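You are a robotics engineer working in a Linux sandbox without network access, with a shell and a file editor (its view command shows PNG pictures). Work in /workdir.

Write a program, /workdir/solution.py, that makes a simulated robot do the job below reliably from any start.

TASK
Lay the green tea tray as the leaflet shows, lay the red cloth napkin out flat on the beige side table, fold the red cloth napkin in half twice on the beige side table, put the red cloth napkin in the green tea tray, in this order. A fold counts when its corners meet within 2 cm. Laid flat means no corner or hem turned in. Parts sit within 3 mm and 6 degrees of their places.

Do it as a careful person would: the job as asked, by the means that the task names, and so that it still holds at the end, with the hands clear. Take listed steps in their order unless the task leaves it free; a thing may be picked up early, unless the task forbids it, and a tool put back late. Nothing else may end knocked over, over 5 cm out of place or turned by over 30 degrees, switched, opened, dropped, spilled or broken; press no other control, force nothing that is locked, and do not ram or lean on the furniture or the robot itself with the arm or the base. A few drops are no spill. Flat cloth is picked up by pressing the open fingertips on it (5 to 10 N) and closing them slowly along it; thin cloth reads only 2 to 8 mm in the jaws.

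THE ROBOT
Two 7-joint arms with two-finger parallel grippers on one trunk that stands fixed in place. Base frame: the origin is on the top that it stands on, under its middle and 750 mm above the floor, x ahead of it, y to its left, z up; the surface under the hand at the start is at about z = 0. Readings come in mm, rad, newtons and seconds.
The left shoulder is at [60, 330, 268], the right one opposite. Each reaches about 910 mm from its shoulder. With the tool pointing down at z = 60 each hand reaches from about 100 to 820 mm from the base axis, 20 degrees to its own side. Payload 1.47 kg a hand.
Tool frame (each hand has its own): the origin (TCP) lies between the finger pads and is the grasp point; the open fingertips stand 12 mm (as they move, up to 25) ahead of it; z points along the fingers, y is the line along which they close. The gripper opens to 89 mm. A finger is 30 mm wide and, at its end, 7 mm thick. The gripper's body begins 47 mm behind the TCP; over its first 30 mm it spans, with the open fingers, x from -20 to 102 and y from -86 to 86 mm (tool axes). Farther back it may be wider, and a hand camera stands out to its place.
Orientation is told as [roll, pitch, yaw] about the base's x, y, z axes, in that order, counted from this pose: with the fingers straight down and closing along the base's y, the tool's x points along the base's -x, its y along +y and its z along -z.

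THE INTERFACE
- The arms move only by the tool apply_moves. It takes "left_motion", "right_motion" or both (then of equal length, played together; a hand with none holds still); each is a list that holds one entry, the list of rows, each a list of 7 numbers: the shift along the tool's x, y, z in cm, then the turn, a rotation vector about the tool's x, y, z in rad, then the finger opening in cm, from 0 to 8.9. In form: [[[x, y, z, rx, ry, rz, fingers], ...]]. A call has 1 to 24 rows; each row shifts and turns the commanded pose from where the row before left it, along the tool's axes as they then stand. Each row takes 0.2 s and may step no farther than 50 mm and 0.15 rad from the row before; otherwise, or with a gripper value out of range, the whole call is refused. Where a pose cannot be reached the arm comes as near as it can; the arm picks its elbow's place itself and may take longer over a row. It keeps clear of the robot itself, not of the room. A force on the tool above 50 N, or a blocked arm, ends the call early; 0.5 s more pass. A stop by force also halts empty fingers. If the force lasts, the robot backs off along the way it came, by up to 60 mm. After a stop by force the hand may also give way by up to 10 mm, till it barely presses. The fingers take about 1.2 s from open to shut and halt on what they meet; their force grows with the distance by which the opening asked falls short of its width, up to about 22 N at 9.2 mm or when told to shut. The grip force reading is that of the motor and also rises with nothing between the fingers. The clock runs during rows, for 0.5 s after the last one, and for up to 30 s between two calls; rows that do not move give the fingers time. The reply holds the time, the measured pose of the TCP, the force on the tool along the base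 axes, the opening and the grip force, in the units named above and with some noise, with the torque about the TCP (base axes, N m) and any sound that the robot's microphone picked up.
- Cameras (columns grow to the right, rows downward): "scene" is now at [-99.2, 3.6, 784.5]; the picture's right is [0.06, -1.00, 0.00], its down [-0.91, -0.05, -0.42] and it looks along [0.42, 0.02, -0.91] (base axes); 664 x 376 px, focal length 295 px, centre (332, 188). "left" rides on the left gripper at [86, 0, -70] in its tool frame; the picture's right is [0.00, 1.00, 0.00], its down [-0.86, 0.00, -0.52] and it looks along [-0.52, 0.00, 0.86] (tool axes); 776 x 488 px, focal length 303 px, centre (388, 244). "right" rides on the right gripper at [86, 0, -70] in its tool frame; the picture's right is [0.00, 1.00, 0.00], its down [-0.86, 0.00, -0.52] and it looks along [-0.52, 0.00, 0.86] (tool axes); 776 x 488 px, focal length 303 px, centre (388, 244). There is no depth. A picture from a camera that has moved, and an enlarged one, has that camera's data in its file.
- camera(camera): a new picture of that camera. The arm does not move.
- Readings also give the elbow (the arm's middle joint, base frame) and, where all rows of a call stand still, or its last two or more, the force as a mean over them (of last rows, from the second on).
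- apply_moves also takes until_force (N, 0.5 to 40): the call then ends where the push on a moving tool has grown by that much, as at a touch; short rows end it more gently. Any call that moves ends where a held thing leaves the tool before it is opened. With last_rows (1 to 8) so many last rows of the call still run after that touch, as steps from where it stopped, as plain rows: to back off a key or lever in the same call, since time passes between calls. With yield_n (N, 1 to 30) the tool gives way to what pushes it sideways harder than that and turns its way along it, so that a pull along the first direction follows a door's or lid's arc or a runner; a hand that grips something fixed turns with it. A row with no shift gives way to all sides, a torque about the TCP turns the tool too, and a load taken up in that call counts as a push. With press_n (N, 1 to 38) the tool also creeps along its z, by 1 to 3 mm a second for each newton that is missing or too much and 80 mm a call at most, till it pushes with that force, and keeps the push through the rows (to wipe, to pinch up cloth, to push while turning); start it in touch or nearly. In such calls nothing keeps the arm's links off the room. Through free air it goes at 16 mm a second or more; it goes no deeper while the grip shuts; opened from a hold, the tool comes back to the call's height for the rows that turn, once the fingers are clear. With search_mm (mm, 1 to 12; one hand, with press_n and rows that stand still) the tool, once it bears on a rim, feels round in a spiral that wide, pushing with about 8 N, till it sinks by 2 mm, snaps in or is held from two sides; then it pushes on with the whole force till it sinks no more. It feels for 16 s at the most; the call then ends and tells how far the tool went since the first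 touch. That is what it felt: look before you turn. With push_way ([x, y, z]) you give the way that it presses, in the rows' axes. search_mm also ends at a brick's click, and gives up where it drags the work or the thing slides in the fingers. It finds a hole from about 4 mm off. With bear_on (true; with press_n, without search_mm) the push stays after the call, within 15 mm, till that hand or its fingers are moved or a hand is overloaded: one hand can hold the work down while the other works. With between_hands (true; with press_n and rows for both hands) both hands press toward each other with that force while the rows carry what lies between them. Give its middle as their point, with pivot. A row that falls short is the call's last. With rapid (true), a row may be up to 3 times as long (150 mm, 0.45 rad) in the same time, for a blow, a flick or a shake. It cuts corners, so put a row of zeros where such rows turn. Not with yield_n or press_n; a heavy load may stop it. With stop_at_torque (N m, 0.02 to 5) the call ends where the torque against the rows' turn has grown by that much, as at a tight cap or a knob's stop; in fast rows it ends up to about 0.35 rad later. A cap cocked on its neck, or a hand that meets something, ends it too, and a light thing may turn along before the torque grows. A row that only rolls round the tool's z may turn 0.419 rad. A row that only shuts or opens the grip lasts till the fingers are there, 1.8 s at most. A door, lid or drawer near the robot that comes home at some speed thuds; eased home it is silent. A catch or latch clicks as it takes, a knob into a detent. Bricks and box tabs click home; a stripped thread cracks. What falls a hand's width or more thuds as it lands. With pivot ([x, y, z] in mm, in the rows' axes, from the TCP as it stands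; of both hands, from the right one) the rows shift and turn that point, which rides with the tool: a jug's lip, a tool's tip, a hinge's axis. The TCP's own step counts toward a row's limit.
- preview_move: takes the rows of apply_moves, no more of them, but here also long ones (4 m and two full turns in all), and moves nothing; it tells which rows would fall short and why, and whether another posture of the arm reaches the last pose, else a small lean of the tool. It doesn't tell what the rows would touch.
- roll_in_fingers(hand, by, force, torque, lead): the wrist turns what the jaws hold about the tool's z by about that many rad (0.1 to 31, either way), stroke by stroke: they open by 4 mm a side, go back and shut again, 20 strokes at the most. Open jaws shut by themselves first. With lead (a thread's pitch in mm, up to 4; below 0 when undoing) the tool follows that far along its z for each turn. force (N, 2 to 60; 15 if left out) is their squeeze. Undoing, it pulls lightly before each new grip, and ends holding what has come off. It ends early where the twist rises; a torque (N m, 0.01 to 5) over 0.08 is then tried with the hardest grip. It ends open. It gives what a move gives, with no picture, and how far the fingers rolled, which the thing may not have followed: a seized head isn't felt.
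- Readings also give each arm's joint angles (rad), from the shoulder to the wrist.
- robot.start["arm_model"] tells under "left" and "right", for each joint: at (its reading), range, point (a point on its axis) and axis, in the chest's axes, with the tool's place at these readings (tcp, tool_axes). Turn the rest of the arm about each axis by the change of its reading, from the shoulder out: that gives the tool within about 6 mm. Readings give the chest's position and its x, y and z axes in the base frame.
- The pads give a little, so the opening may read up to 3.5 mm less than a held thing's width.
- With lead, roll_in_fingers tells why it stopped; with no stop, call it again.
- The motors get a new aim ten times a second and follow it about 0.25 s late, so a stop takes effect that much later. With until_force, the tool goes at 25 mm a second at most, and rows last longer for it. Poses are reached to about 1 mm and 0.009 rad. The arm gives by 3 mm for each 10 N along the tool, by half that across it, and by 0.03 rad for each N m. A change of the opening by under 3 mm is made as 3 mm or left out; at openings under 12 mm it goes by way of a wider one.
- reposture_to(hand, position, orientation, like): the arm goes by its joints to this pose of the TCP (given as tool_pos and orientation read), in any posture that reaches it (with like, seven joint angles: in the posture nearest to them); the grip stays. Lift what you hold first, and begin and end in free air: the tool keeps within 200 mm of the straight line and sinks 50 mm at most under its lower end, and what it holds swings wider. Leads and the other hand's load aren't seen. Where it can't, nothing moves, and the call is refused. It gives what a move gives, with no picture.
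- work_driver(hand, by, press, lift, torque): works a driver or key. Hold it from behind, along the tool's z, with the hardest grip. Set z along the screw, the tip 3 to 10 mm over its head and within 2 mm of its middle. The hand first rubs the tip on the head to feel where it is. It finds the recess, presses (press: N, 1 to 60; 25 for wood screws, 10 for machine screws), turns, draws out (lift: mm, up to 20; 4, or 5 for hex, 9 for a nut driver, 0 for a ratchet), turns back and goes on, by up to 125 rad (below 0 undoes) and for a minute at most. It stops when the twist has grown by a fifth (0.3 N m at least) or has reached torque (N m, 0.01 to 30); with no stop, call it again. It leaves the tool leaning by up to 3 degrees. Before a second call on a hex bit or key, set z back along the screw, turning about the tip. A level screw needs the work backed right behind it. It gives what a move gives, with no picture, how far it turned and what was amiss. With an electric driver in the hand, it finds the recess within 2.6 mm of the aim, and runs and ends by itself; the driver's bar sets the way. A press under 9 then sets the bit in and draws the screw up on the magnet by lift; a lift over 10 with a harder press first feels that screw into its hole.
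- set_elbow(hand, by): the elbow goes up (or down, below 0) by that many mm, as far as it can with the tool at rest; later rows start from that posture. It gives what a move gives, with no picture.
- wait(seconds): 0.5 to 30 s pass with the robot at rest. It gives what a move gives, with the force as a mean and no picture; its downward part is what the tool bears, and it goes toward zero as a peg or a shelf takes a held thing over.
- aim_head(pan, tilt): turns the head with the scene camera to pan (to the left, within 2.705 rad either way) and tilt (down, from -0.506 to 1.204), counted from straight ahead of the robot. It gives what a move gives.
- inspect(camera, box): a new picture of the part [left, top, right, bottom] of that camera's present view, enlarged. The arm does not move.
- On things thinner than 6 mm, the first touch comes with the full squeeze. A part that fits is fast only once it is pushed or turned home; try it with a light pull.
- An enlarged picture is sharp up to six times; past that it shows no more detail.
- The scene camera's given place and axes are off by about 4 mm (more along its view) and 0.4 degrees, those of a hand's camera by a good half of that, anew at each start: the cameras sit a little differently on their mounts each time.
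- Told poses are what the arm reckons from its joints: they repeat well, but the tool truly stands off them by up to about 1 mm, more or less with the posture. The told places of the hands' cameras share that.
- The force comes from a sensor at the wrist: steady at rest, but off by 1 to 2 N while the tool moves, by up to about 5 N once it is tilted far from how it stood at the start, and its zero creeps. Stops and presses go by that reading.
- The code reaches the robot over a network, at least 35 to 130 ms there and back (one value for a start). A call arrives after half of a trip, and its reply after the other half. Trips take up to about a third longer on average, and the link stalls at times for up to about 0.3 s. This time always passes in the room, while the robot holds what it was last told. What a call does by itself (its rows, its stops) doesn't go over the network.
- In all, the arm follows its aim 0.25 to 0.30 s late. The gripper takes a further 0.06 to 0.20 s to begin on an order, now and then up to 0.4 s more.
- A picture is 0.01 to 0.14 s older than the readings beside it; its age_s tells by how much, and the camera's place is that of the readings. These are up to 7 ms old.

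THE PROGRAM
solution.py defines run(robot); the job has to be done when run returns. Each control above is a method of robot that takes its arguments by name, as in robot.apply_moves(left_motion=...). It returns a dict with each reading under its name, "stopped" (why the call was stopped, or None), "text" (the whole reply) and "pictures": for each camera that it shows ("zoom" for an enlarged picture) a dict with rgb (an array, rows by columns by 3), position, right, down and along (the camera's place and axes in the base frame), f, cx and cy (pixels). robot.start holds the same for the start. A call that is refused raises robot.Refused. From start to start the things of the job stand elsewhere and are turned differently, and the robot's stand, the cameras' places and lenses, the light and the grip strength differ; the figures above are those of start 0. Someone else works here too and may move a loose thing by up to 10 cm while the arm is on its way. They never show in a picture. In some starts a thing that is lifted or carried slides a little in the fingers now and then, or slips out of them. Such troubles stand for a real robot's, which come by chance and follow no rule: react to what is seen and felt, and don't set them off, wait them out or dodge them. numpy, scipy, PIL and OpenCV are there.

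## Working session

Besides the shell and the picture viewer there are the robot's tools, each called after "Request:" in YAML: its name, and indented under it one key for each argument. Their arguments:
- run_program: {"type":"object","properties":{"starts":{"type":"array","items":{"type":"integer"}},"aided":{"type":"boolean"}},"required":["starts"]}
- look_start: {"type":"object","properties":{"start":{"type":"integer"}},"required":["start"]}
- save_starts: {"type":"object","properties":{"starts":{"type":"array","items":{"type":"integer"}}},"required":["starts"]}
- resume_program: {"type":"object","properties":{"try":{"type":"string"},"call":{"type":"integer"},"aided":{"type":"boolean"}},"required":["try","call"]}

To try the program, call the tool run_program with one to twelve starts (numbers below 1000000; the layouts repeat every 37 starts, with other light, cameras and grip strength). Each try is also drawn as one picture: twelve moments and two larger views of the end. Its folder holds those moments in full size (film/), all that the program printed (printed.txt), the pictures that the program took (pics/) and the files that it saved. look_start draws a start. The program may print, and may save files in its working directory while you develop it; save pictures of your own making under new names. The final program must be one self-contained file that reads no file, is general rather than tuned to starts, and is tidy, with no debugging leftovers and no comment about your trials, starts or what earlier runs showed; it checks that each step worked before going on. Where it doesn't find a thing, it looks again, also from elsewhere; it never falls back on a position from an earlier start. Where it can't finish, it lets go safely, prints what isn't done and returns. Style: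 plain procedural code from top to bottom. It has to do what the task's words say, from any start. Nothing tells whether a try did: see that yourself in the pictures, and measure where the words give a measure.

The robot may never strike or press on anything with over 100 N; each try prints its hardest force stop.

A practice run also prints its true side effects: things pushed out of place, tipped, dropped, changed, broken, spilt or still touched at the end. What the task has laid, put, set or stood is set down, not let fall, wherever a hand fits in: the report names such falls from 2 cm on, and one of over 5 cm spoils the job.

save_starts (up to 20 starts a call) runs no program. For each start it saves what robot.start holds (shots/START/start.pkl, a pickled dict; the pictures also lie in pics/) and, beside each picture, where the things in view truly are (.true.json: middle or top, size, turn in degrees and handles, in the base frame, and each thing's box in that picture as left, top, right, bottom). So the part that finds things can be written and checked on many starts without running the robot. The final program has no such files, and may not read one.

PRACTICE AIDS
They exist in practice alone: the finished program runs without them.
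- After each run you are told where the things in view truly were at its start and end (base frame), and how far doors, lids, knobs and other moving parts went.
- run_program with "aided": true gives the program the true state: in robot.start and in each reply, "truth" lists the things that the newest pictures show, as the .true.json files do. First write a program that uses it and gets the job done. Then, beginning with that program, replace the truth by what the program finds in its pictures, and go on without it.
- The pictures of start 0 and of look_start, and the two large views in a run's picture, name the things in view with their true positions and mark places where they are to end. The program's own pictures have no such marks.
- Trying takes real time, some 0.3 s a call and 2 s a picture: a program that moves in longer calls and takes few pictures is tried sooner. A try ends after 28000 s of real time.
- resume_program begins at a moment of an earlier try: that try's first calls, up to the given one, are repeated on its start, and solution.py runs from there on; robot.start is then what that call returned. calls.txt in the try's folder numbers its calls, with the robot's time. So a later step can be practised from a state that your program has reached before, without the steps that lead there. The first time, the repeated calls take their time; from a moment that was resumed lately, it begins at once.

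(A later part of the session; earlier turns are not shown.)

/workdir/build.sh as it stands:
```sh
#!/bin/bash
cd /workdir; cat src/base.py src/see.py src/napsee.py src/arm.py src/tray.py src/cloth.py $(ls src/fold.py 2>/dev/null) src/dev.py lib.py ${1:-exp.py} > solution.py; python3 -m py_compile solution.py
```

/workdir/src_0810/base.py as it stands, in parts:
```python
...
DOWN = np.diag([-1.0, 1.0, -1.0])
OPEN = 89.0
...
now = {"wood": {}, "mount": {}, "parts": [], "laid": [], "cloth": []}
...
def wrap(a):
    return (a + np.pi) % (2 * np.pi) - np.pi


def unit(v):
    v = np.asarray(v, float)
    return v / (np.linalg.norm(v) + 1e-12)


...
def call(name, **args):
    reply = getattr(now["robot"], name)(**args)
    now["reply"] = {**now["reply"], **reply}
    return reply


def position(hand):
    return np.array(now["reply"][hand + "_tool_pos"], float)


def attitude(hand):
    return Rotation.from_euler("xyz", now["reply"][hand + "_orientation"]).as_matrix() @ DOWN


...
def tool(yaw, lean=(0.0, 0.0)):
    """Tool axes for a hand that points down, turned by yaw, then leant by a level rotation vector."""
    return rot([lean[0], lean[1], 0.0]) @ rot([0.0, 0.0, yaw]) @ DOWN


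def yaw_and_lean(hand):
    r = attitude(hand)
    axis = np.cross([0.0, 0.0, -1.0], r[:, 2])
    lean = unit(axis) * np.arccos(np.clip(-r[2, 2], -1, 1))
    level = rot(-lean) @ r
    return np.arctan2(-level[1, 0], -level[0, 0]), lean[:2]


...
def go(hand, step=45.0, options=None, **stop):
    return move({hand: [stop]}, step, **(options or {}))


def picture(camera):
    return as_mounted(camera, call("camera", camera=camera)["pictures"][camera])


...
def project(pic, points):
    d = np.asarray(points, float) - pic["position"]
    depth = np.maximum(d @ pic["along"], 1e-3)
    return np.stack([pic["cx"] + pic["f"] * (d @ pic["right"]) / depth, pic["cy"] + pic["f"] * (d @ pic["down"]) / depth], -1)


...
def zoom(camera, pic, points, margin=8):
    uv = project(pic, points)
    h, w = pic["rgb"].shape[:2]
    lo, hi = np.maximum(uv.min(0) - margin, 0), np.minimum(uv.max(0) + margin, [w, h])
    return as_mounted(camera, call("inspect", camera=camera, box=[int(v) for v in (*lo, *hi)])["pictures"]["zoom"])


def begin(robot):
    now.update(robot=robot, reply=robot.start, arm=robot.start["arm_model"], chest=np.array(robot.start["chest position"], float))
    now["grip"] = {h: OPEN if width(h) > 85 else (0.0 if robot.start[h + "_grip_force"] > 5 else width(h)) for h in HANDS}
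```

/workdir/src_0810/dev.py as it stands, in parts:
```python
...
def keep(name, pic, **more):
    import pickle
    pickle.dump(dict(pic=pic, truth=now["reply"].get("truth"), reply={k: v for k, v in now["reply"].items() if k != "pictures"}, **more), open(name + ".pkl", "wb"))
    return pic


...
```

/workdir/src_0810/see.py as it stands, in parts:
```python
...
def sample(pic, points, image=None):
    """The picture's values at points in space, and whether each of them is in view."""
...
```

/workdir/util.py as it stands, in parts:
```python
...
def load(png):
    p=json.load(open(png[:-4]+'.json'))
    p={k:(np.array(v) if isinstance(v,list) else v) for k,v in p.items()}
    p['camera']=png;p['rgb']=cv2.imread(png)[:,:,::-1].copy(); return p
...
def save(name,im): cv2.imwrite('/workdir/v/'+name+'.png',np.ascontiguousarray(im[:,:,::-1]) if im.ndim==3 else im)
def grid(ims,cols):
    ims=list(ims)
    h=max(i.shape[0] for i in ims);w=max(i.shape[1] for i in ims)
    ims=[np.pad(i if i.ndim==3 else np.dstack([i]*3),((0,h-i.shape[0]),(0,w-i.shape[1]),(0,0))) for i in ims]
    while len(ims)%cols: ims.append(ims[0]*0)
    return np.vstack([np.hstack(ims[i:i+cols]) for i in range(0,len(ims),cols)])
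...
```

View /workdir/v/b.png

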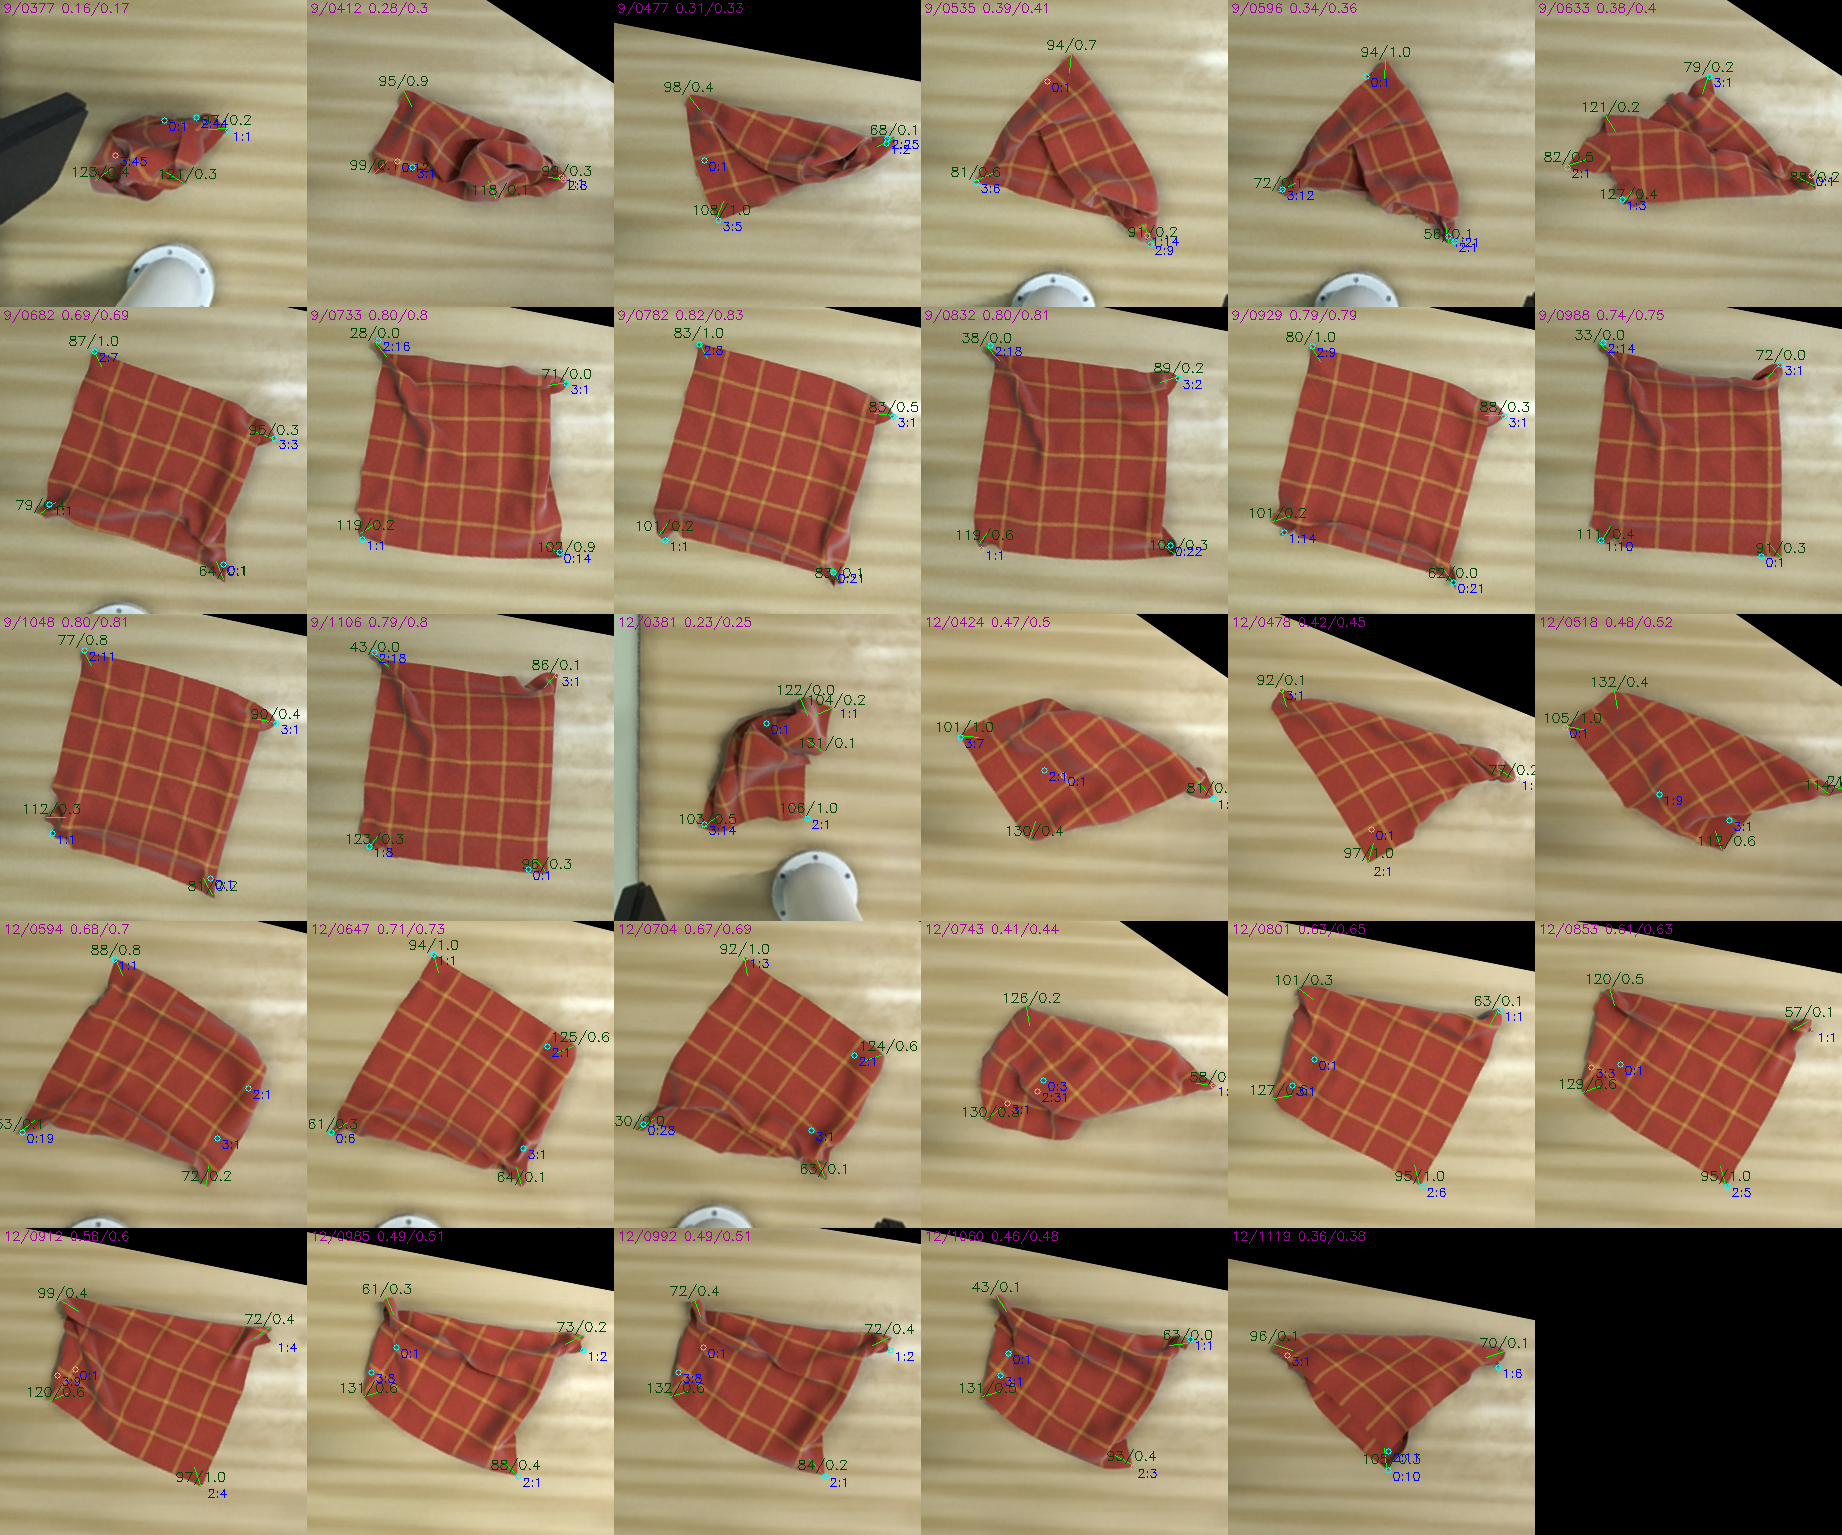

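View /workdir/v/a.png

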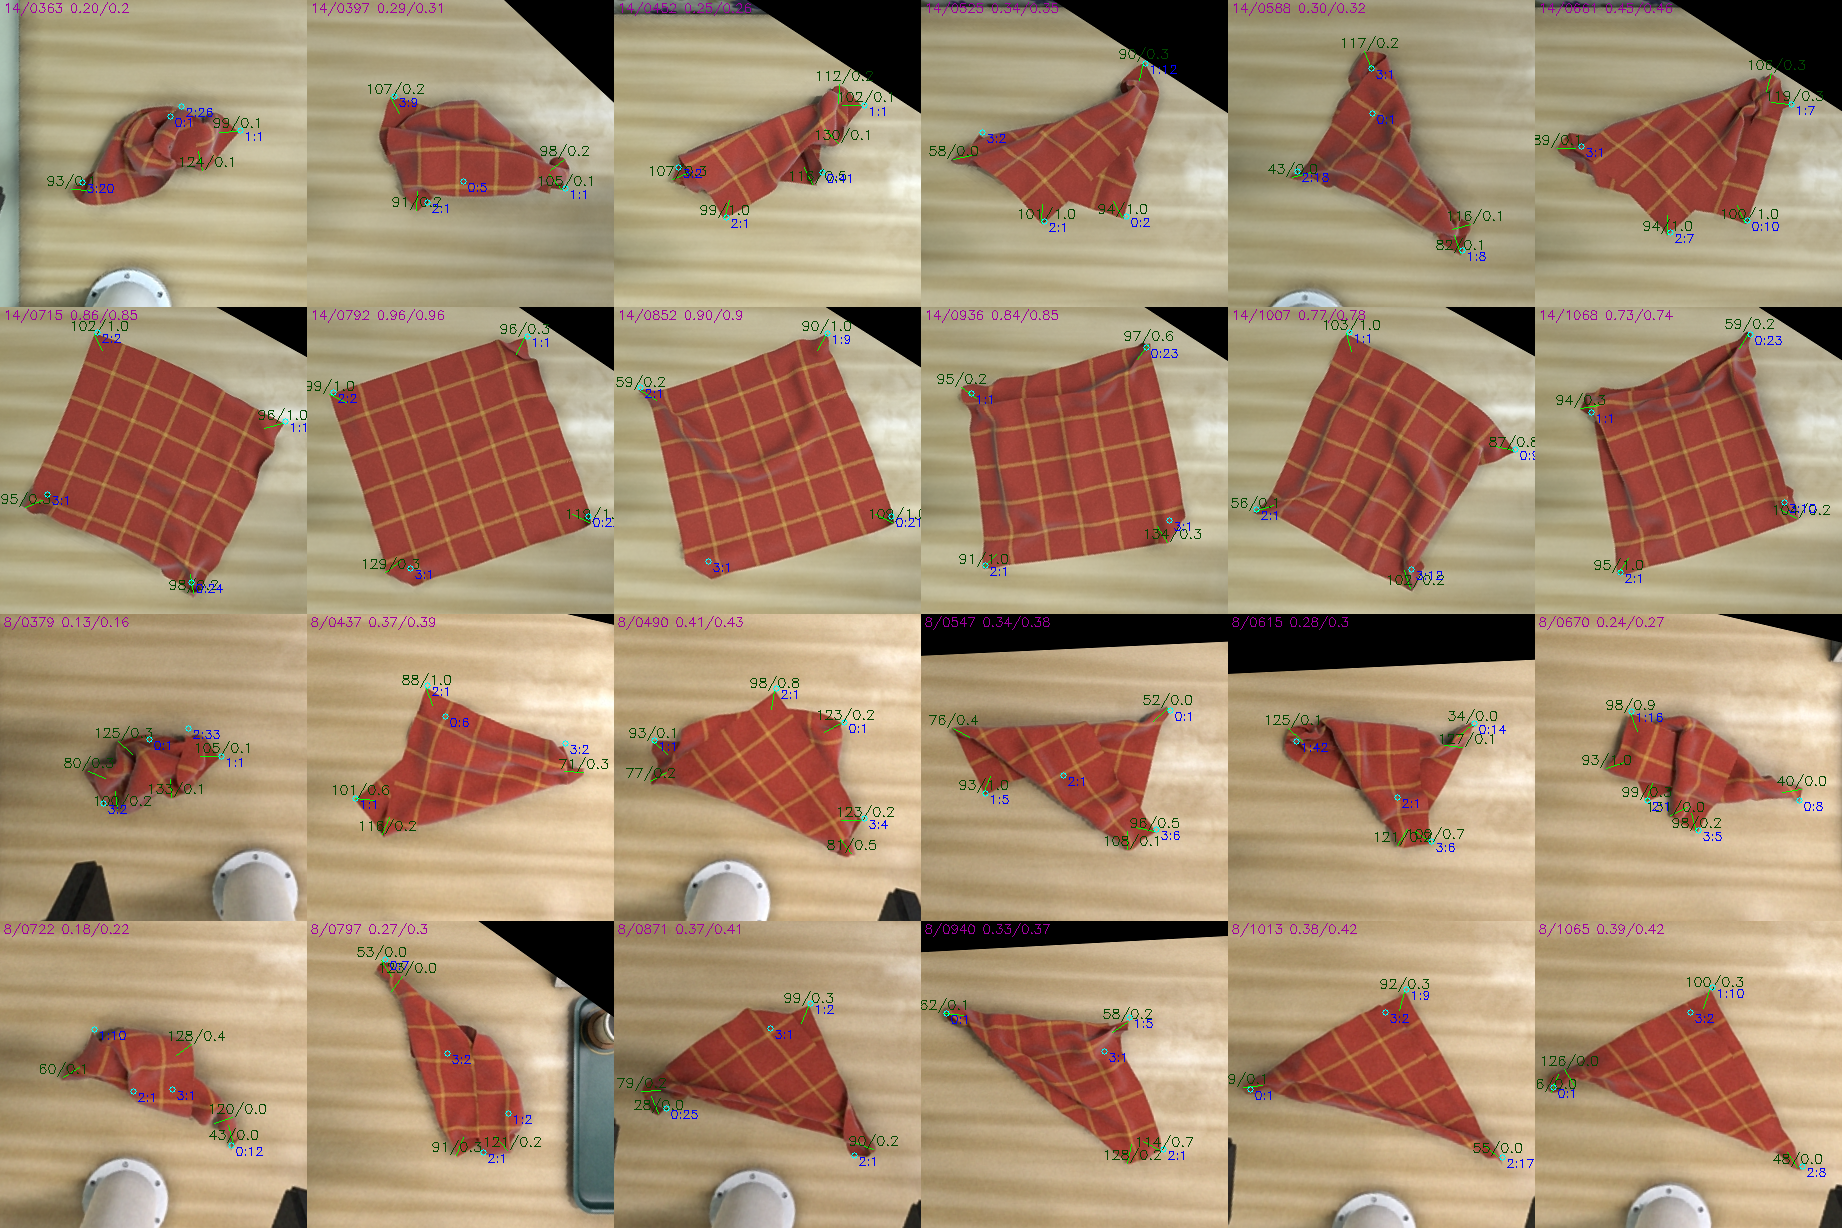

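```bash
cd /workdir; which gcc cc g++ clang tcc rustc go; python3 -c "import numba" ; python3 -c "import mujoco"; nproc; free -g | head -2; cat > t15.py <<'E'
from util import *
ims=[]
for f in sorted(glob.glob('runs/067_start*/*_hung.pkl')):
    d=pickle.load(open(f,'rb')); t=[t for t in d['truth'] or [] if 'napkin' in t['name']]
    r=d['reply']; h='left' if r['left_gripper_width']<20 else 'right'
    p=np.array(r[h+'_tool_pos']); R=Rotation.from_euler('xyz',r[h+'_orientation']).as_matrix()@DOWN
    if t:
        c=(np.array(t[0]['own_corners'])-p)@R
        print(f[9:-9],h[0],r[h+'_gripper_width'],p.astype(int),c.astype(int).tolist())
    else: print(f,'none')
    ims.append(d['pic']['rgb'])
save('a',grid(ims[:12],3))
E
python3 t15.py
```

```text
2
               total        used        free      shared  buff/cache   available
Mem:               3           0           2           0           0           3
start1/0430 l 2.0 [431 301 463] [[-15, 66, 117], [26, -13, 12], [-15, 63, 221], [-27, -3, 313]]
start12/0409 l 1.6 [369 396 464] [[-10, 9, 250], [5, 24, 50], [-29, -6, 266], [-94, -34, 360]]
start12/0500 l 1.9 [370 395 464] [[39, 56, 392], [64, -18, 275], [-30, 0, 6], [-26, -14, 270]]
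start12/0728 l 1.9 [370 395 463] [[55, 0, 294], [19, 0, 5], [-18, -24, 304], [-53, 46, 419]]
start12/1141 l 10.5 [370 395 465] [[20, 73, 235], [19, 11, 2], [16, 71, 172], [-47, -54, 315]]
start14/0382 l 10.8 [430 301 463] [[-4, 36, 103], [17, 15, 70], [-22, 37, 206], [-41, -67, 274]]
start6/0403 l 2.0 [369 444 464] [[-7, 25, 173], [7, 3, 52], [-31, -35, 3], [-83, 30, 230]]
start7/0377 r 1.6 [ 368 -174  464] [[65, -24, 302], [-22, 0, 14], [0, -69, 300], [21, 65, 440]]
start7/0427 l 1.9 [370 345 463] [[7, 16, 259], [24, 1, 23], [-18, -16, 259], [-65, -17, 377]]
start7/0610 r 2.9 [ 370 -174  463] [[-41, 23, 244], [27, 7, 17], [-51, 11, 234], [-72, -18, 341]]
start8/0423 l 3.6 [430 531 463] [[-24, -32, 198], [0, 48, 337], [-11, -63, 210], [-11, -23, 46]]
start8/0653 l 3.2 [430 532 462] [[40, 12, 8], [-82, -59, 230], [-55, 48, 185], [-18, 73, 124]]
start8/0774 r 2.9 [171   0 464] [[42, -10, -2], [-81, 21, 230], [-32, -20, 270], [-2, 37, 138]]
start9/0396 l 3.2 [431 391 464] [[-30, 25, 246], [22, -9, 41], [10, 0, 13], [18, 6, 267]]
start9/0618 l 2.9 [430 390 463] [[8, 2, 39], [-41, 48, 285], [-1, 22, 349], [17, -34, 196]]which: no gcc in (/usr/local/sbin:/usr/local/bin:/usr/sbin:/usr/bin:/sbin:/bin)
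which: no cc in (/usr/local/sbin:/usr/local/bin:/usr/sbin:/usr/bin:/sbin:/bin)
which: no g++ in (/usr/local/sbin:/usr/local/bin:/usr/sbin:/usr/bin:/sbin:/bin)
which: no clang in (/usr/local/sbin:/usr/local/bin:/usr/sbin:/usr/bin:/sbin:/bin)
which: no tcc in (/usr/local/sbin:/usr/local/bin:/usr/sbin:/usr/bin:/sbin:/bin)
which: no rustc in (/usr/local/sbin:/usr/local/bin:/usr/sbin:/usr/bin:/sbin:/bin)
which: no go in (/usr/local/sbin:/usr/local/bin:/usr/sbin:/usr/bin:/sbin:/bin)
Traceback (most recent call last):
  File "<string>", line 1, in <module>
    import numba
ModuleNotFoundError: No module named 'numba'
```

```bash
cd /workdir; ls shots | wc -l; F=$(for n in 1 6 7 8 9 11 12 14; do ls runs/067_start$n/*_hover_*.pkl 2>/dev/null| head -1; done); cat > t16.py <<'E'
from util import *
import sys
ims=[]
for f in sys.argv[1:]:
    d=pickle.load(open(f,'rb')); pic=d['pic']; im=pic['rgb'].copy()
    t=[t for t in d['truth'] or [] if 'napkin' in t['name']]
    for i,c in enumerate(t[0]['own_corners'] if t else []):
        u=project(pic,np.array(c)).astype(int); cv2.circle(im,tuple(map(int,u)),3,(0,255,255),1); cv2.putText(im,f'{i}:{int(c[2])}',tuple(map(int,u+[4,10])),0,.45,(0,0,255),1)
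    cv2.putText(im,f.split('_start')[-1][:-4],(110,14),0,.5,(160,0,160),1)
    ims.append(im[:400,100:680])
save('a',grid(ims,3))
E
python3 t16.py $F; python3 - <<'E'
import json,glob,numpy as np
for n in range(37):
    fs=glob.glob(f'/workdir/shots/{n}/**/*scene*.true.json',recursive=True)
    if not fs: continue
    T=json.load(open(fs[0])); T=T if isinstance(T,list) else T.get('things',T)
    t=[t for t in T if 'napkin' in t['name']]
    if t: t=t[0]; print(n,np.array(t['own_corners']).astype(int).tolist(),t['top_z'],t['lies_open'])
E
```

```text
37
1 [[317, 306, 1], [294, 205, 1], [325, 301, 43], [232, 416, 5]] 69.0 0.18
2 [[282, 228, 1], [317, 132, 1], [291, 229, 40], [139, 255, 2]] 75.0 0.19
3 [[339, 237, 1], [338, 119, 1], [362, 224, 40], [222, 349, 15]] 56.0 0.2
4 [[352, 344, 1], [345, 229, 1], [351, 341, 57], [196, 416, 31]] 70.0 0.19
5 [[271, 500, 1], [269, 408, 1], [287, 414, 9], [232, 612, 1]] 59.0 0.2
6 [[280, 426, 1], [329, 331, 1], [318, 420, 39], [146, 488, 11]] 76.0 0.2
7 [[300, 330, 1], [266, 223, 1], [277, 325, 52], [164, 445, 1]] 53.0 0.21
9 [[306, 345, 1], [291, 248, 1], [310, 296, 44], [254, 418, 45]] 72.0 0.17
10 [[317, 267, 1], [325, 148, 1], [349, 195, 24], [242, 373, 1]] 64.0 0.24
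11 [[251, 421, 1], [243, 320, 1], [265, 373, 35], [224, 494, 27]] 57.0 0.18
12 [[310, 406, 1], [335, 302, 1], [168, 344, 1], [159, 498, 14]] 56.0 0.25
13 [[274, 493, 3], [232, 396, 1], [274, 421, 1], [284, 634, 1]] 64.0 0.23
14 [[343, 272, 1], [323, 167, 1], [358, 256, 26], [244, 405, 20]] 73.0 0.2
15 [[318, 303, 1], [276, 205, 1], [310, 291, 49], [228, 414, 2]] 69.0 0.2
16 [[275, 262, 1], [271, 157, 1], [304, 209, 24], [223, 359, 1]] 83.0 0.15
17 [[253, 446, 1], [250, 349, 1], [299, 420, 22], [125, 519, 3]] 82.0 0.18
18 [[291, 191, 1], [323, 84, 1], [316, 181, 64], [169, 246, 3]] 77.0 0.18
19 [[271, 494, 1], [265, 391, 1], [299, 497, 37], [237, 616, 42]] 80.0 0.15
20 [[285, 460, 1], [306, 356, 2], [291, 445, 47], [230, 585, 1]] 76.0 0.18
21 [[271, 382, 1], [274, 277, 1], [292, 322, 4], [224, 490, 1]] 66.0 0.19
22 [[274, 285, 1], [261, 180, 1], [291, 263, 18], [197, 363, 12]] 80.0 0.16
23 [[214, 504, 1], [252, 408, 1], [135, 525, 30], [66, 559, 3]] 56.0 0.2
24 [[288, 232, 1], [323, 130, 1], [279, 221, 54], [147, 249, 4]] 69.0 0.19
25 [[319, 421, 1], [316, 309, 1], [334, 397, 43], [195, 525, 28]] 62.0 0.2
26 [[301, 249, 1], [291, 138, 1], [318, 235, 44], [166, 330, 20]] 65.0 0.19
27 [[279, 445, 1], [301, 337, 1], [320, 410, 24], [174, 473, 1]] 79.0 0.15
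28 [[257, 268, 1], [252, 167, 1], [290, 197, 1], [205, 416, 1]] 62.0 0.25
29 [[303, 223, 1], [305, 97, 1], [332, 162, 16], [188, 355, 1]] 50.0 0.26
30 [[325, 238, 1], [319, 135, 1], [287, 237, 56], [176, 348, 7]] 63.0 0.18
31 [[247, 510, 0], [247, 400, 1], [270, 462, 1], [142, 632, 1]] 66.0 0.27
32 [[293, 203, 1], [285, 94, 1], [300, 200, 37], [158, 281, 39]] 62.0 0.19
33 [[297, 263, 1], [288, 152, 1], [321, 202, 28], [245, 371, 1]] 81.0 0.2
34 [[258, 419, 1], [206, 331, 1], [263, 375, 43], [142, 540, 10]] 74.0 0.2
35 [[315, 229, 1], [296, 125, 1], [311, 213, 50], [193, 305, 6]] 62.0 0.19
36 [[254, 330, 1], [274, 222, 1], [289, 268, 10], [200, 451, 1]] 62.0 0.21
```

View /workdir/v/a.png

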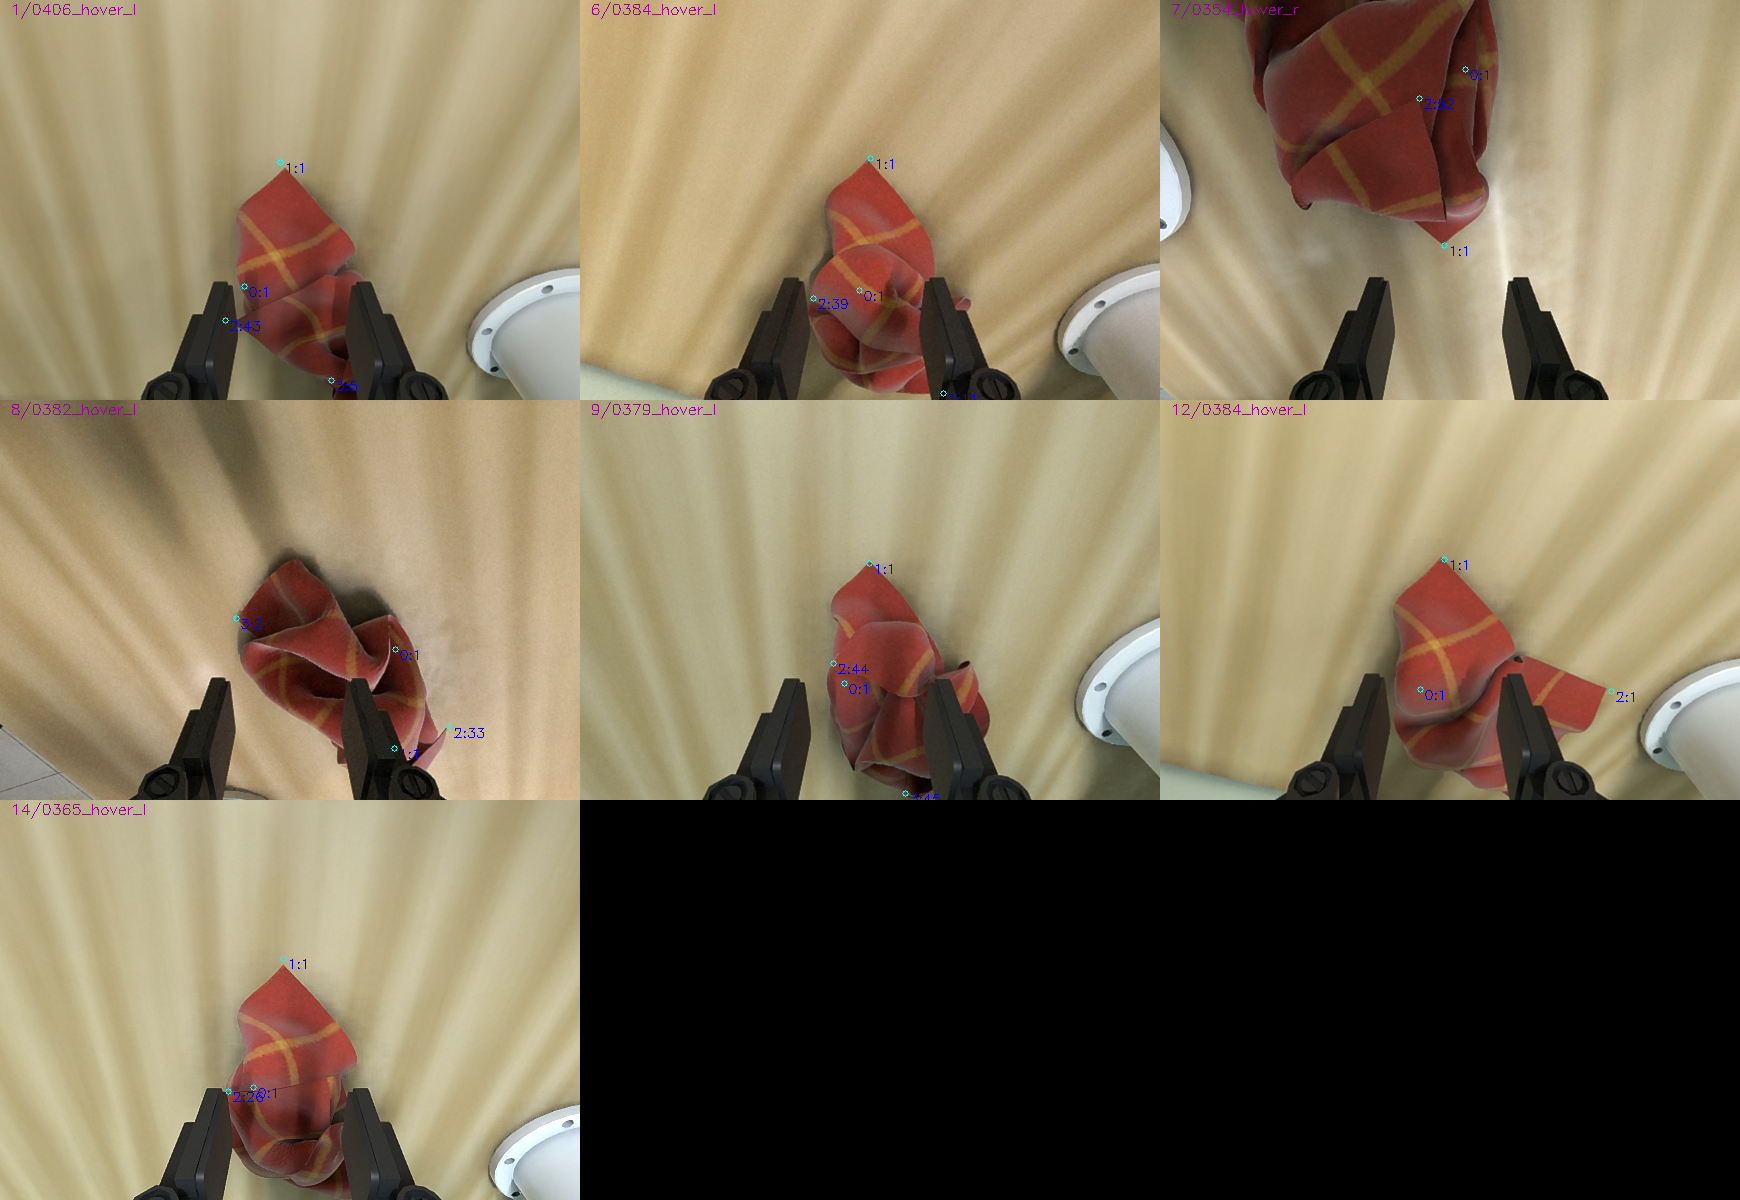

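```bash
cd /workdir; python3 - <<'E'
import json,glob,numpy as np
for n in range(37):
    T={}
    for f in glob.glob(f'/workdir/shots/{n}/**/*.true.json',recursive=True):
        J=json.load(open(f)); J=J if isinstance(J,list) else J.get('things',J)
        for t in J: T[(t['name'],tuple(np.round(t.get('centre',[0,0])[:2])))]=t
    tray=[t for (k,_),t in T.items() if k.endswith('tray')]
    if not tray: print(n,'no tray'); continue
    tx,ty=tray[0]['centre'][:2]
    print(n,(int(tx),int(ty)),' '.join(f"{k.split()[-1][:4]}({t['centre'][0]:.0f},{t['centre'][1]:.0f}|{tx+365-t['centre'][0]:.0f},{ty+920-t['centre'][1]:.0f})" for (k,_),t in T.items() if k.split()[-1] in('pot','lid','holder','beaker')))
E
for n in 0 3 4 9; do echo == $n; grep -B6 -A2 STOP runs/067_start$n/log.txt | cut -c1-200 | head -24; done
```

```text
== 0
301 sight beaker [0.3  0.25] 0.56 [ 1.25 -1.81]
301   true beaker [ 429.76 -362.92    4.  ] err [-1.24  2.08] [9.0, 85.0] tilt 0 vs ring
312 set down beaker 0.4 [ 0.1 -0.5  0.4]
316 sight beaker [0.08 0.01] 0.58 [ 0.   -0.91]
316   true beaker [ 430.06 -362.67    4.  ] err [0.06 1.33] [9.0, 85.0] tilt 0 vs ring
318 elbow left 19.4 24.03 [400.8 438.8 320.7] [ 0.31 -0.48 -0.49  2.17 -0.22  1.41 -2.13] [-0.27 -0.41 -0.03  2.18 -0.01  1.38 -2.33]
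322 STOP apply_moves stopped in row 7 (left hand): the force on the tool passed its limit at 51 N (the readings are from after the stop); the commanded pose is now the measured one
324 STOP apply_moves stopped in row 1 (left hand): the force on the tool passed its limit at 59 N (the readings are from after the stop); the commanded pose is now the measured one
324 END 7.2
== 3
17 calibrated [ 1.11 -2.3   4.09 -0.01 -0.   -0.  ] [ 480.72 -434.4     0.  ] 0.16
19 elbow left 11.16 24.59 [392.8 244.6 322.1] [ 0.36 -0.46 -0.09  2.21 -0.04  1.39 -2.85] [ 0.22 -0.46  0.03  2.21  0.01  1.39 -2.9 ]
24   true pot [660.08 331.8    0.  ] err [-0.92 -0.2 ] [0.0, 48.0] tilt 0 -3.99
31 take failed None 41.9
34 elbow left 17.05 22.76 [659.7 331.9 140.9] [ 0.05  0.52 -0.07  1.59  0.04  1.03 -1.61] [ 0.16  0.52 -0.21  1.59  0.12  1.04 -1.66]
37 STOP apply_moves stopped in row 2 (left hand): the force on the tool passed its limit at 60 N (the readings are from after the stop); the commanded pose is now the measured one
38 STOP apply_moves stopped in row 2 (left hand): the force on the tool passed its limit at 64 N (the readings are from after the stop); the commanded pose is now the measured one
38 END 0.9
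== 4
== 9
32   true pot [507.44 221.05   0.  ] err [-1.56  1.05] [0.0, 48.0] tilt 0 39.64
57   true pot [379.3 -47.3   0. ] err [ 0.3 -0.3] [0.0, 48.0] tilt 0 100.0
68 front [(array([-0.25,  0.2 ]), np.float64(0.6)), (array([-0.12,  0.12]), np.float64(0.99)), (array([-0.13,  0.09]), np.float64(0.72))]
72 set down pot 0.1 [ 0.1 -0.3  0.3]
76 sight pot [0.18 0.11] 0.62 [ 0.76 -0.55]
76   true pot [ 480.47 -334.65    4.  ] err [-0.53  0.35] [4.0, 52.0] tilt 0 vs ring
80 STOP apply_moves stopped in row 8 (left hand): the force on the tool passed its limit at 50 N (the readings are from after the stop); the commanded pose is now the measured one
82   true lid [666.41 271.55   0.  ] err [-0.59  0.55] [0.0, 30.0] tilt 0 -1.54
108   true lid [379.86 -44.09   0.  ] err [-0.14 -0.09] [0.0, 30.0] tilt 0 97.63Traceback (most recent call last):
  File "<stdin>", line 9, in <module>
KeyError: 'centre'
```

```bash
cd /workdir; f=$(find shots/3 -name "*scene*.true.json"); head -c 900 $f; echo; tail -4 runs/067_start4/log.txt | cut -c1-200; tail -3 runs/067_start4/printed.txt; python3 - <<'E'
import json,glob,numpy as np
for n in range(37):
    T={}
    for f in glob.glob(f'/workdir/shots/{n}/**/*.true.json',recursive=True):
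        J=json.load(open(f)); J=J if isinstance(J,list) else J.get('things',J)
        for t in J:
            c=t.get('centre') or t.get('middle') or t.get('top')
            if c: T[(t['name'],tuple(np.round(c[:2])))]=c
    tray=[t for (k,_),t in T.items() if k.endswith('tray')]
    if not tray: print(n,'no tray'); continue
    tx,ty=tray[0][:2]
    print(n,(int(tx),int(ty)),' '.join(f"{k.split()[-1][:3]}({t[0]:.0f},{t[1]:.0f}|{tx+365-t[0]:.0f})" for (k,_),t in T.items() if k.split()[-1] in('pot','lid','holder','beaker')))
E
```

```text
{"time_s": 0.0, "things": [{"name": "wooden cup holder", "centre": [420.0, 326.0, 8.0], "size": [60.0, 60.0, 15.0], "yaw": -90.0, "tilt": 0, "foot_top_z": [0.0, 15.0], "box": [210, 156, 229, 172]}, {"name": "white tea beaker", "centre": [513.0, 412.0, 38.0], "size": [56.0, 55.0, 76.0], "yaw": -37.0, "tilt": 0, "foot_top_z": [0.0, 76.0], "box": [180, 129, 204, 152]}, {"name": "wooden cup holder", "centre": [458.0, 159.0, 8.0], "size": [60.0, 60.0, 15.0], "yaw": 95.0, "tilt": 0, "foot_top_z": [0.0, 15.0], "box": [256, 142, 273, 157]}, {"name": "white tea beaker", "centre": [545.0, 295.0, 38.0], "size": [56.0, 55.0, 76.0], "yaw": 124.0, "tilt": 0, "foot_top_z": [0.0, 76.0], "box": [214, 118, 235, 141]}, {"name": "brass sugar pot", "centre": [661.0, 332.0, 24.0], "size": [54.0, 54.0, 48.0], "yaw": -120.0, "tilt": 0, "foot_top_z": [0.0, 48.0], "box": [209, 103, 227, 120]}, {"name": "sugar pot
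303   true beaker [ 479.5  -362.56    4.  ] err [0.5  0.44] [9.0, 85.0] tilt 0 vs ring
308   true beaker [667.44 400.3    0.  ] err [1.44 1.3 ] [0.0, 76.0] tilt 0 -26.25
310 take failed stopped in row 3 (left hand): the force on the tool changed by as much as was asked; the commanded pose now lies on the row's line, as far along as the tool got 76.0
315 END 7.3
FAILED the left arm is held up on its way
0 (322, -284) hol(410,474|277) bea(313,577|374) hol(354,331|333) bea(631,466|56) pot(573,350|114) lid(471,323|216)
1 (372, -434) hol(440,414|297) bea(633,362|104) hol(496,270|241) bea(585,268|152) pot(442,153|295) lid(617,171|120)
2 (372, -434) hol(394,416|343) bea(663,183|74) hol(434,253|303) bea(650,344|87) pot(401,145|336) lid(567,171|170)
3 (372, -434) hol(420,326|317) bea(513,412|224) hol(458,159|279) bea(545,295|192) pot(661,332|76) lid(572,170|165)
4 (372, -284) hol(410,523|327) bea(666,399|71) hol(410,377|327) bea(557,339|180) pot(467,279|270) lid(550,451|187)
5 (322, -234) hol(368,461|319) bea(344,622|343) hol(595,529|92) bea(590,386|97) pot(481,357|206) lid(442,624|245)
6 (372, -284) hol(434,523|303) bea(579,536|158) hol(423,369|314) bea(589,445|148) pot(503,284|234) lid(642,345|95)
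7 (372, -384) hol(425,403|312) bea(532,375|205) hol(517,286|220) bea(609,227|128) pot(490,193|247) lid(627,420|110)
8 (372, -184) hol(425,493|312) bea(527,369|210) hol(576,582|161) bea(533,487|204) pot(616,465|121) lid(411,385|326)
9 (372, -334) hol(481,396|256) bea(565,497|172) hol(379,468|358) bea(478,302|259) pot(445,215|292) lid(667,271|70)
10 (372, -434) hol(537,354|200) bea(432,131|305) hol(407,293|330) bea(638,207|99) pot(656,362|81) lid(523,149|214)
11 (322, -234) hol(485,471|202) bea(584,534|103) hol(378,490|309) bea(373,341|314) pot(334,597|353) lid(482,320|205)
12 (372, -334) hol(405,346|332) bea(526,502|211) hol(520,370|217) bea(606,271|131) pot(616,400|121) lid(428,251|309)
13 (372, -184) hol(445,648|292) bea(555,598|182) hol(410,535|327) bea(619,478|118) pot(420,396|317) lid(530,380|207)
14 (372, -434) hol(405,363|332) bea(501,125|236) hol(409,229|328) bea(570,338|167) pot(419,142|318) lid(517,433|220)
15 (372, -334) hol(470,430|267) bea(522,513|215) hol(544,269|193) bea(385,471|352) pot(434,286|303) lid(577,403|160)
16 (372, -434) hol(429,239|308) bea(553,352|184) hol(622,187|115) bea(441,391|296) pot(431,112|306) lid(521,241|216)
17 (322, -184) hol(486,659|201) bea(408,573|279) hol(355,464|332) bea(514,416|173) pot(295,672|392) lid(392,372|295)
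18 (372, -434) hol(543,326|194) bea(672,206|65) hol(416,259|321) bea(578,235|159) pot(447,153|290) lid(523,149|214)
19 (372, -234) hol(545,454|192) bea(636,485|101) hol(404,475|333) bea(417,591|320) pot(402,355|335) lid(511,334|226)
20 (372, -234) hol(544,463|193) bea(443,308|294) hol(430,486|307) bea(434,624|303) pot(606,608|131) lid(659,368|78)
21 (322, -284) hol(353,424|334) bea(340,519|347) hol(491,434|196) bea(613,408|74) pot(369,307|318) lid(458,321|229)
22 (322, -384) hol(441,157|246) bea(599,402|88) hol(501,265|186) bea(610,222|77) pot(352,206|335) lid(490,457|197)
23 (322, -184) hol(446,671|241) bea(557,668|130) hol(549,537|138) bea(354,438|333) pot(346,357|341) lid(353,524|334)
24 (372, -434) hol(477,303|260) bea(630,186|107) hol(370,382|367) bea(437,176|300) pot(593,392|144) lid(519,149|218)
25 (372, -284) hol(439,572|298) bea(675,319|62) hol(430,419|307) bea(531,444|206) pot(531,259|206) lid(583,344|154)
26 (372, -434) hol(437,395|300) bea(589,408|148) hol(435,238|302) bea(545,290|192) pot(423,107|314) lid(521,143|216)
27 (372, -234) hol(409,495|328) bea(684,519|53) hol(613,373|124) bea(564,544|173) pot(473,307|264) lid(430,397|307)
28 (322, -384) hol(499,387|188) bea(616,271|71) hol(395,347|292) bea(504,287|183) pot(396,197|291) lid(597,374|90)
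29 (372, -434) hol(517,305|220) bea(422,341|315) hol(429,214|308) bea(659,177|78) pot(490,129|247) lid(618,298|119)
30 (372, -434) hol(432,337|305) bea(645,285|92) hol(418,209|319) bea(487,113|250) pot(655,197|82) lid(543,255|194)
31 (322, -234) hol(549,470|138) bea(472,579|215) hol(404,451|283) bea(347,336|340) pot(368,574|319) lid(470,352|217)
32 (372, -434) hol(395,275|342) bea(611,195|126) hol(385,383|352) bea(494,249|243) pot(494,120|243) lid(584,368|153)
33 (372, -434) hol(525,347|212) bea(476,239|261) hol(575,175|162) bea(426,401|311) pot(482,117|255) lid(658,316|79)
34 (322, -234) hol(396,537|291) bea(315,548|372) hol(352,448|335) bea(432,349|255) pot(587,520|100) lid(478,534|209)
35 (372, -434) hol(398,235|339) bea(420,431|317) hol(611,408|126) bea(530,251|207) pot(378,121|359) lid(505,156|232)
36 (322, -384) hol(383,417|304) bea(559,352|128) hol(637,231|50) bea(409,298|278) pot(359,193|328) lid(455,212|232)
```

```bash
cd /workdir; cp -r src src_0910; cat > exp.py <<'E'
LIMIT = 50
def run(robot):
    begin(robot)
    now["table"] = np.array([-50.0, -600]), np.array([700.0, 620])
    go("right", p=np.array([330.0, -470.0, 320.0]))
    call("aim_head", pan=0.2, tilt=0.7)
    cam = picture("scene")["position"]
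    p = np.array([330.0, 0.0, 430.0])
    view = unit(p + [0, 70, 0] - cam)
    lean = (-1.5, 0.0)
    for k, name in ((0, "x"), (1, "y")):
        yaw = max(np.arange(-3.1, 3.1, 0.02), key=lambda y: abs(tool(y, lean)[:, k] @ view) - 0.02 * abs(wrap(y - yaw_and_lean("left")[0])))
        go("left", p=p, turn=wrap(yaw - yaw_and_lean("left")[0]), lean=lean, grip=OPEN)
        for gap in (89.0, 60.0, 20.0, 0.0) if k == 0 else (0.0,):
            go("left", grip=gap, rows=6)
            pic = picture("scene")
            z = zoom("scene", pic, [position("left") + attitude("left") @ [a, b, c] for a in (-110, 110) for b in (-110, 110) for c in (35, -260)])
            keep(f"hand_{name}_{int(gap)}", z)
            print(name, gap, position("left"), attitude("left").T @ view)
E
./build.sh
```

```text
(no output)
```

Request:
run_program:
  starts: [0]
  aided: true

```text
start 0: the program ran to its end; ended at 24 s after 20 calls; force stops 0; side effects: none; picture: runs/068_start0/film.png
truly, at the start (base frame, mm): wooden cup holder middle [410.0, 474.0, 8.0], turned -53.0 degrees; white tea beaker middle [313.0, 577.0, 38.0], turned 169.0 degrees; wooden cup holder middle [354.0, 331.0, 8.0], turned -83.0 degrees; white tea beaker middle [631.0, 466.0, 38.0], turned -82.0 degrees; brass sugar pot middle [573.0, 350.0, 24.0], turned 81.0 degrees; sugar pot lid middle [471.0, 323.0, 15.0], turned 143.0 degrees; beige side table top [297.0, 46.0, 0.0], turned -90.0 degrees; tea tray top [322.0, -284.0, 4.0], turned -90.0 degrees
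truly, at the end (base frame, mm): wooden cup holder middle [410.0, 474.0, 8.0], turned -53.0 degrees; white tea beaker middle [313.0, 577.0, 38.0], turned 169.0 degrees; wooden cup holder middle [354.0, 331.0, 8.0], turned -83.0 degrees; white tea beaker middle [631.0, 466.0, 38.0], turned -82.0 degrees; brass sugar pot middle [573.0, 350.0, 24.0], turned 81.0 degrees; sugar pot lid middle [471.0, 323.0, 15.0], turned 143.0 degrees; beige side table top [297.0, 46.0, 0.0], turned -90.0 degrees; tea tray top [322.0, -284.0, 4.0], turned -90.0 degrees; green tea tray middle [322.0, -284.0, 10.0], turned -90.0 degrees; tea tray leaflet middle [591.0, -339.0, 133.0], turned -90.0 degrees
x 89.0 [357.1 154.  376.6] [-0.94  0.21  0.27]
x 60.0 [357.1 154.  376.4] [-0.94  0.21  0.27]
x 20.0 [357.1 154.  376.3] [-0.94  0.21  0.27]
x 0.0 [357.  154.  377.3] [-0.94  0.21  0.27]
y 0.0 [329.9  -0.2 429. ] [-0.03  1.   -0.05]
```

```bash
cd /workdir; cat > t17.py <<'E'
from util import *
ims=[]
for name,k in (('x_89',1),('x_60',1),('x_0',1),('y_0',0)):
    d=pickle.load(open(f'runs/068_start0/hand_{name}.pkl','rb')); r=d['reply']; pic=d['pic']
    p=np.array(r['left_tool_pos']); R=Rotation.from_euler('xyz',r['left_orientation']).as_matrix()@DOWN
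    s=.6; a=np.arange(-130,130,s); c=np.arange(-270,40,s); C,A=np.meshgrid(c,a,indexing='ij')
    P=p+A[...,None]*R[:,k]+C[...,None]*R[:,2]
    im=sample(pic,P,pic['rgb'])[0].copy(); im=np.clip(255*(im/255.)**.55,0,255).astype(np.uint8)
    for v in range(-100,101,50): cv2.line(im,(int((v+130)/s),0),(int((v+130)/s),len(c)),(0,160,255),1)
    for v in range(-250,1,50): cv2.line(im,(0,int((v+270)/s)),(len(a),int((v+270)/s)),(0,160,255),1)
    ims.append(im)
save('a',grid(ims,4))
E
python3 t17.py
```

```text
(no output)
```

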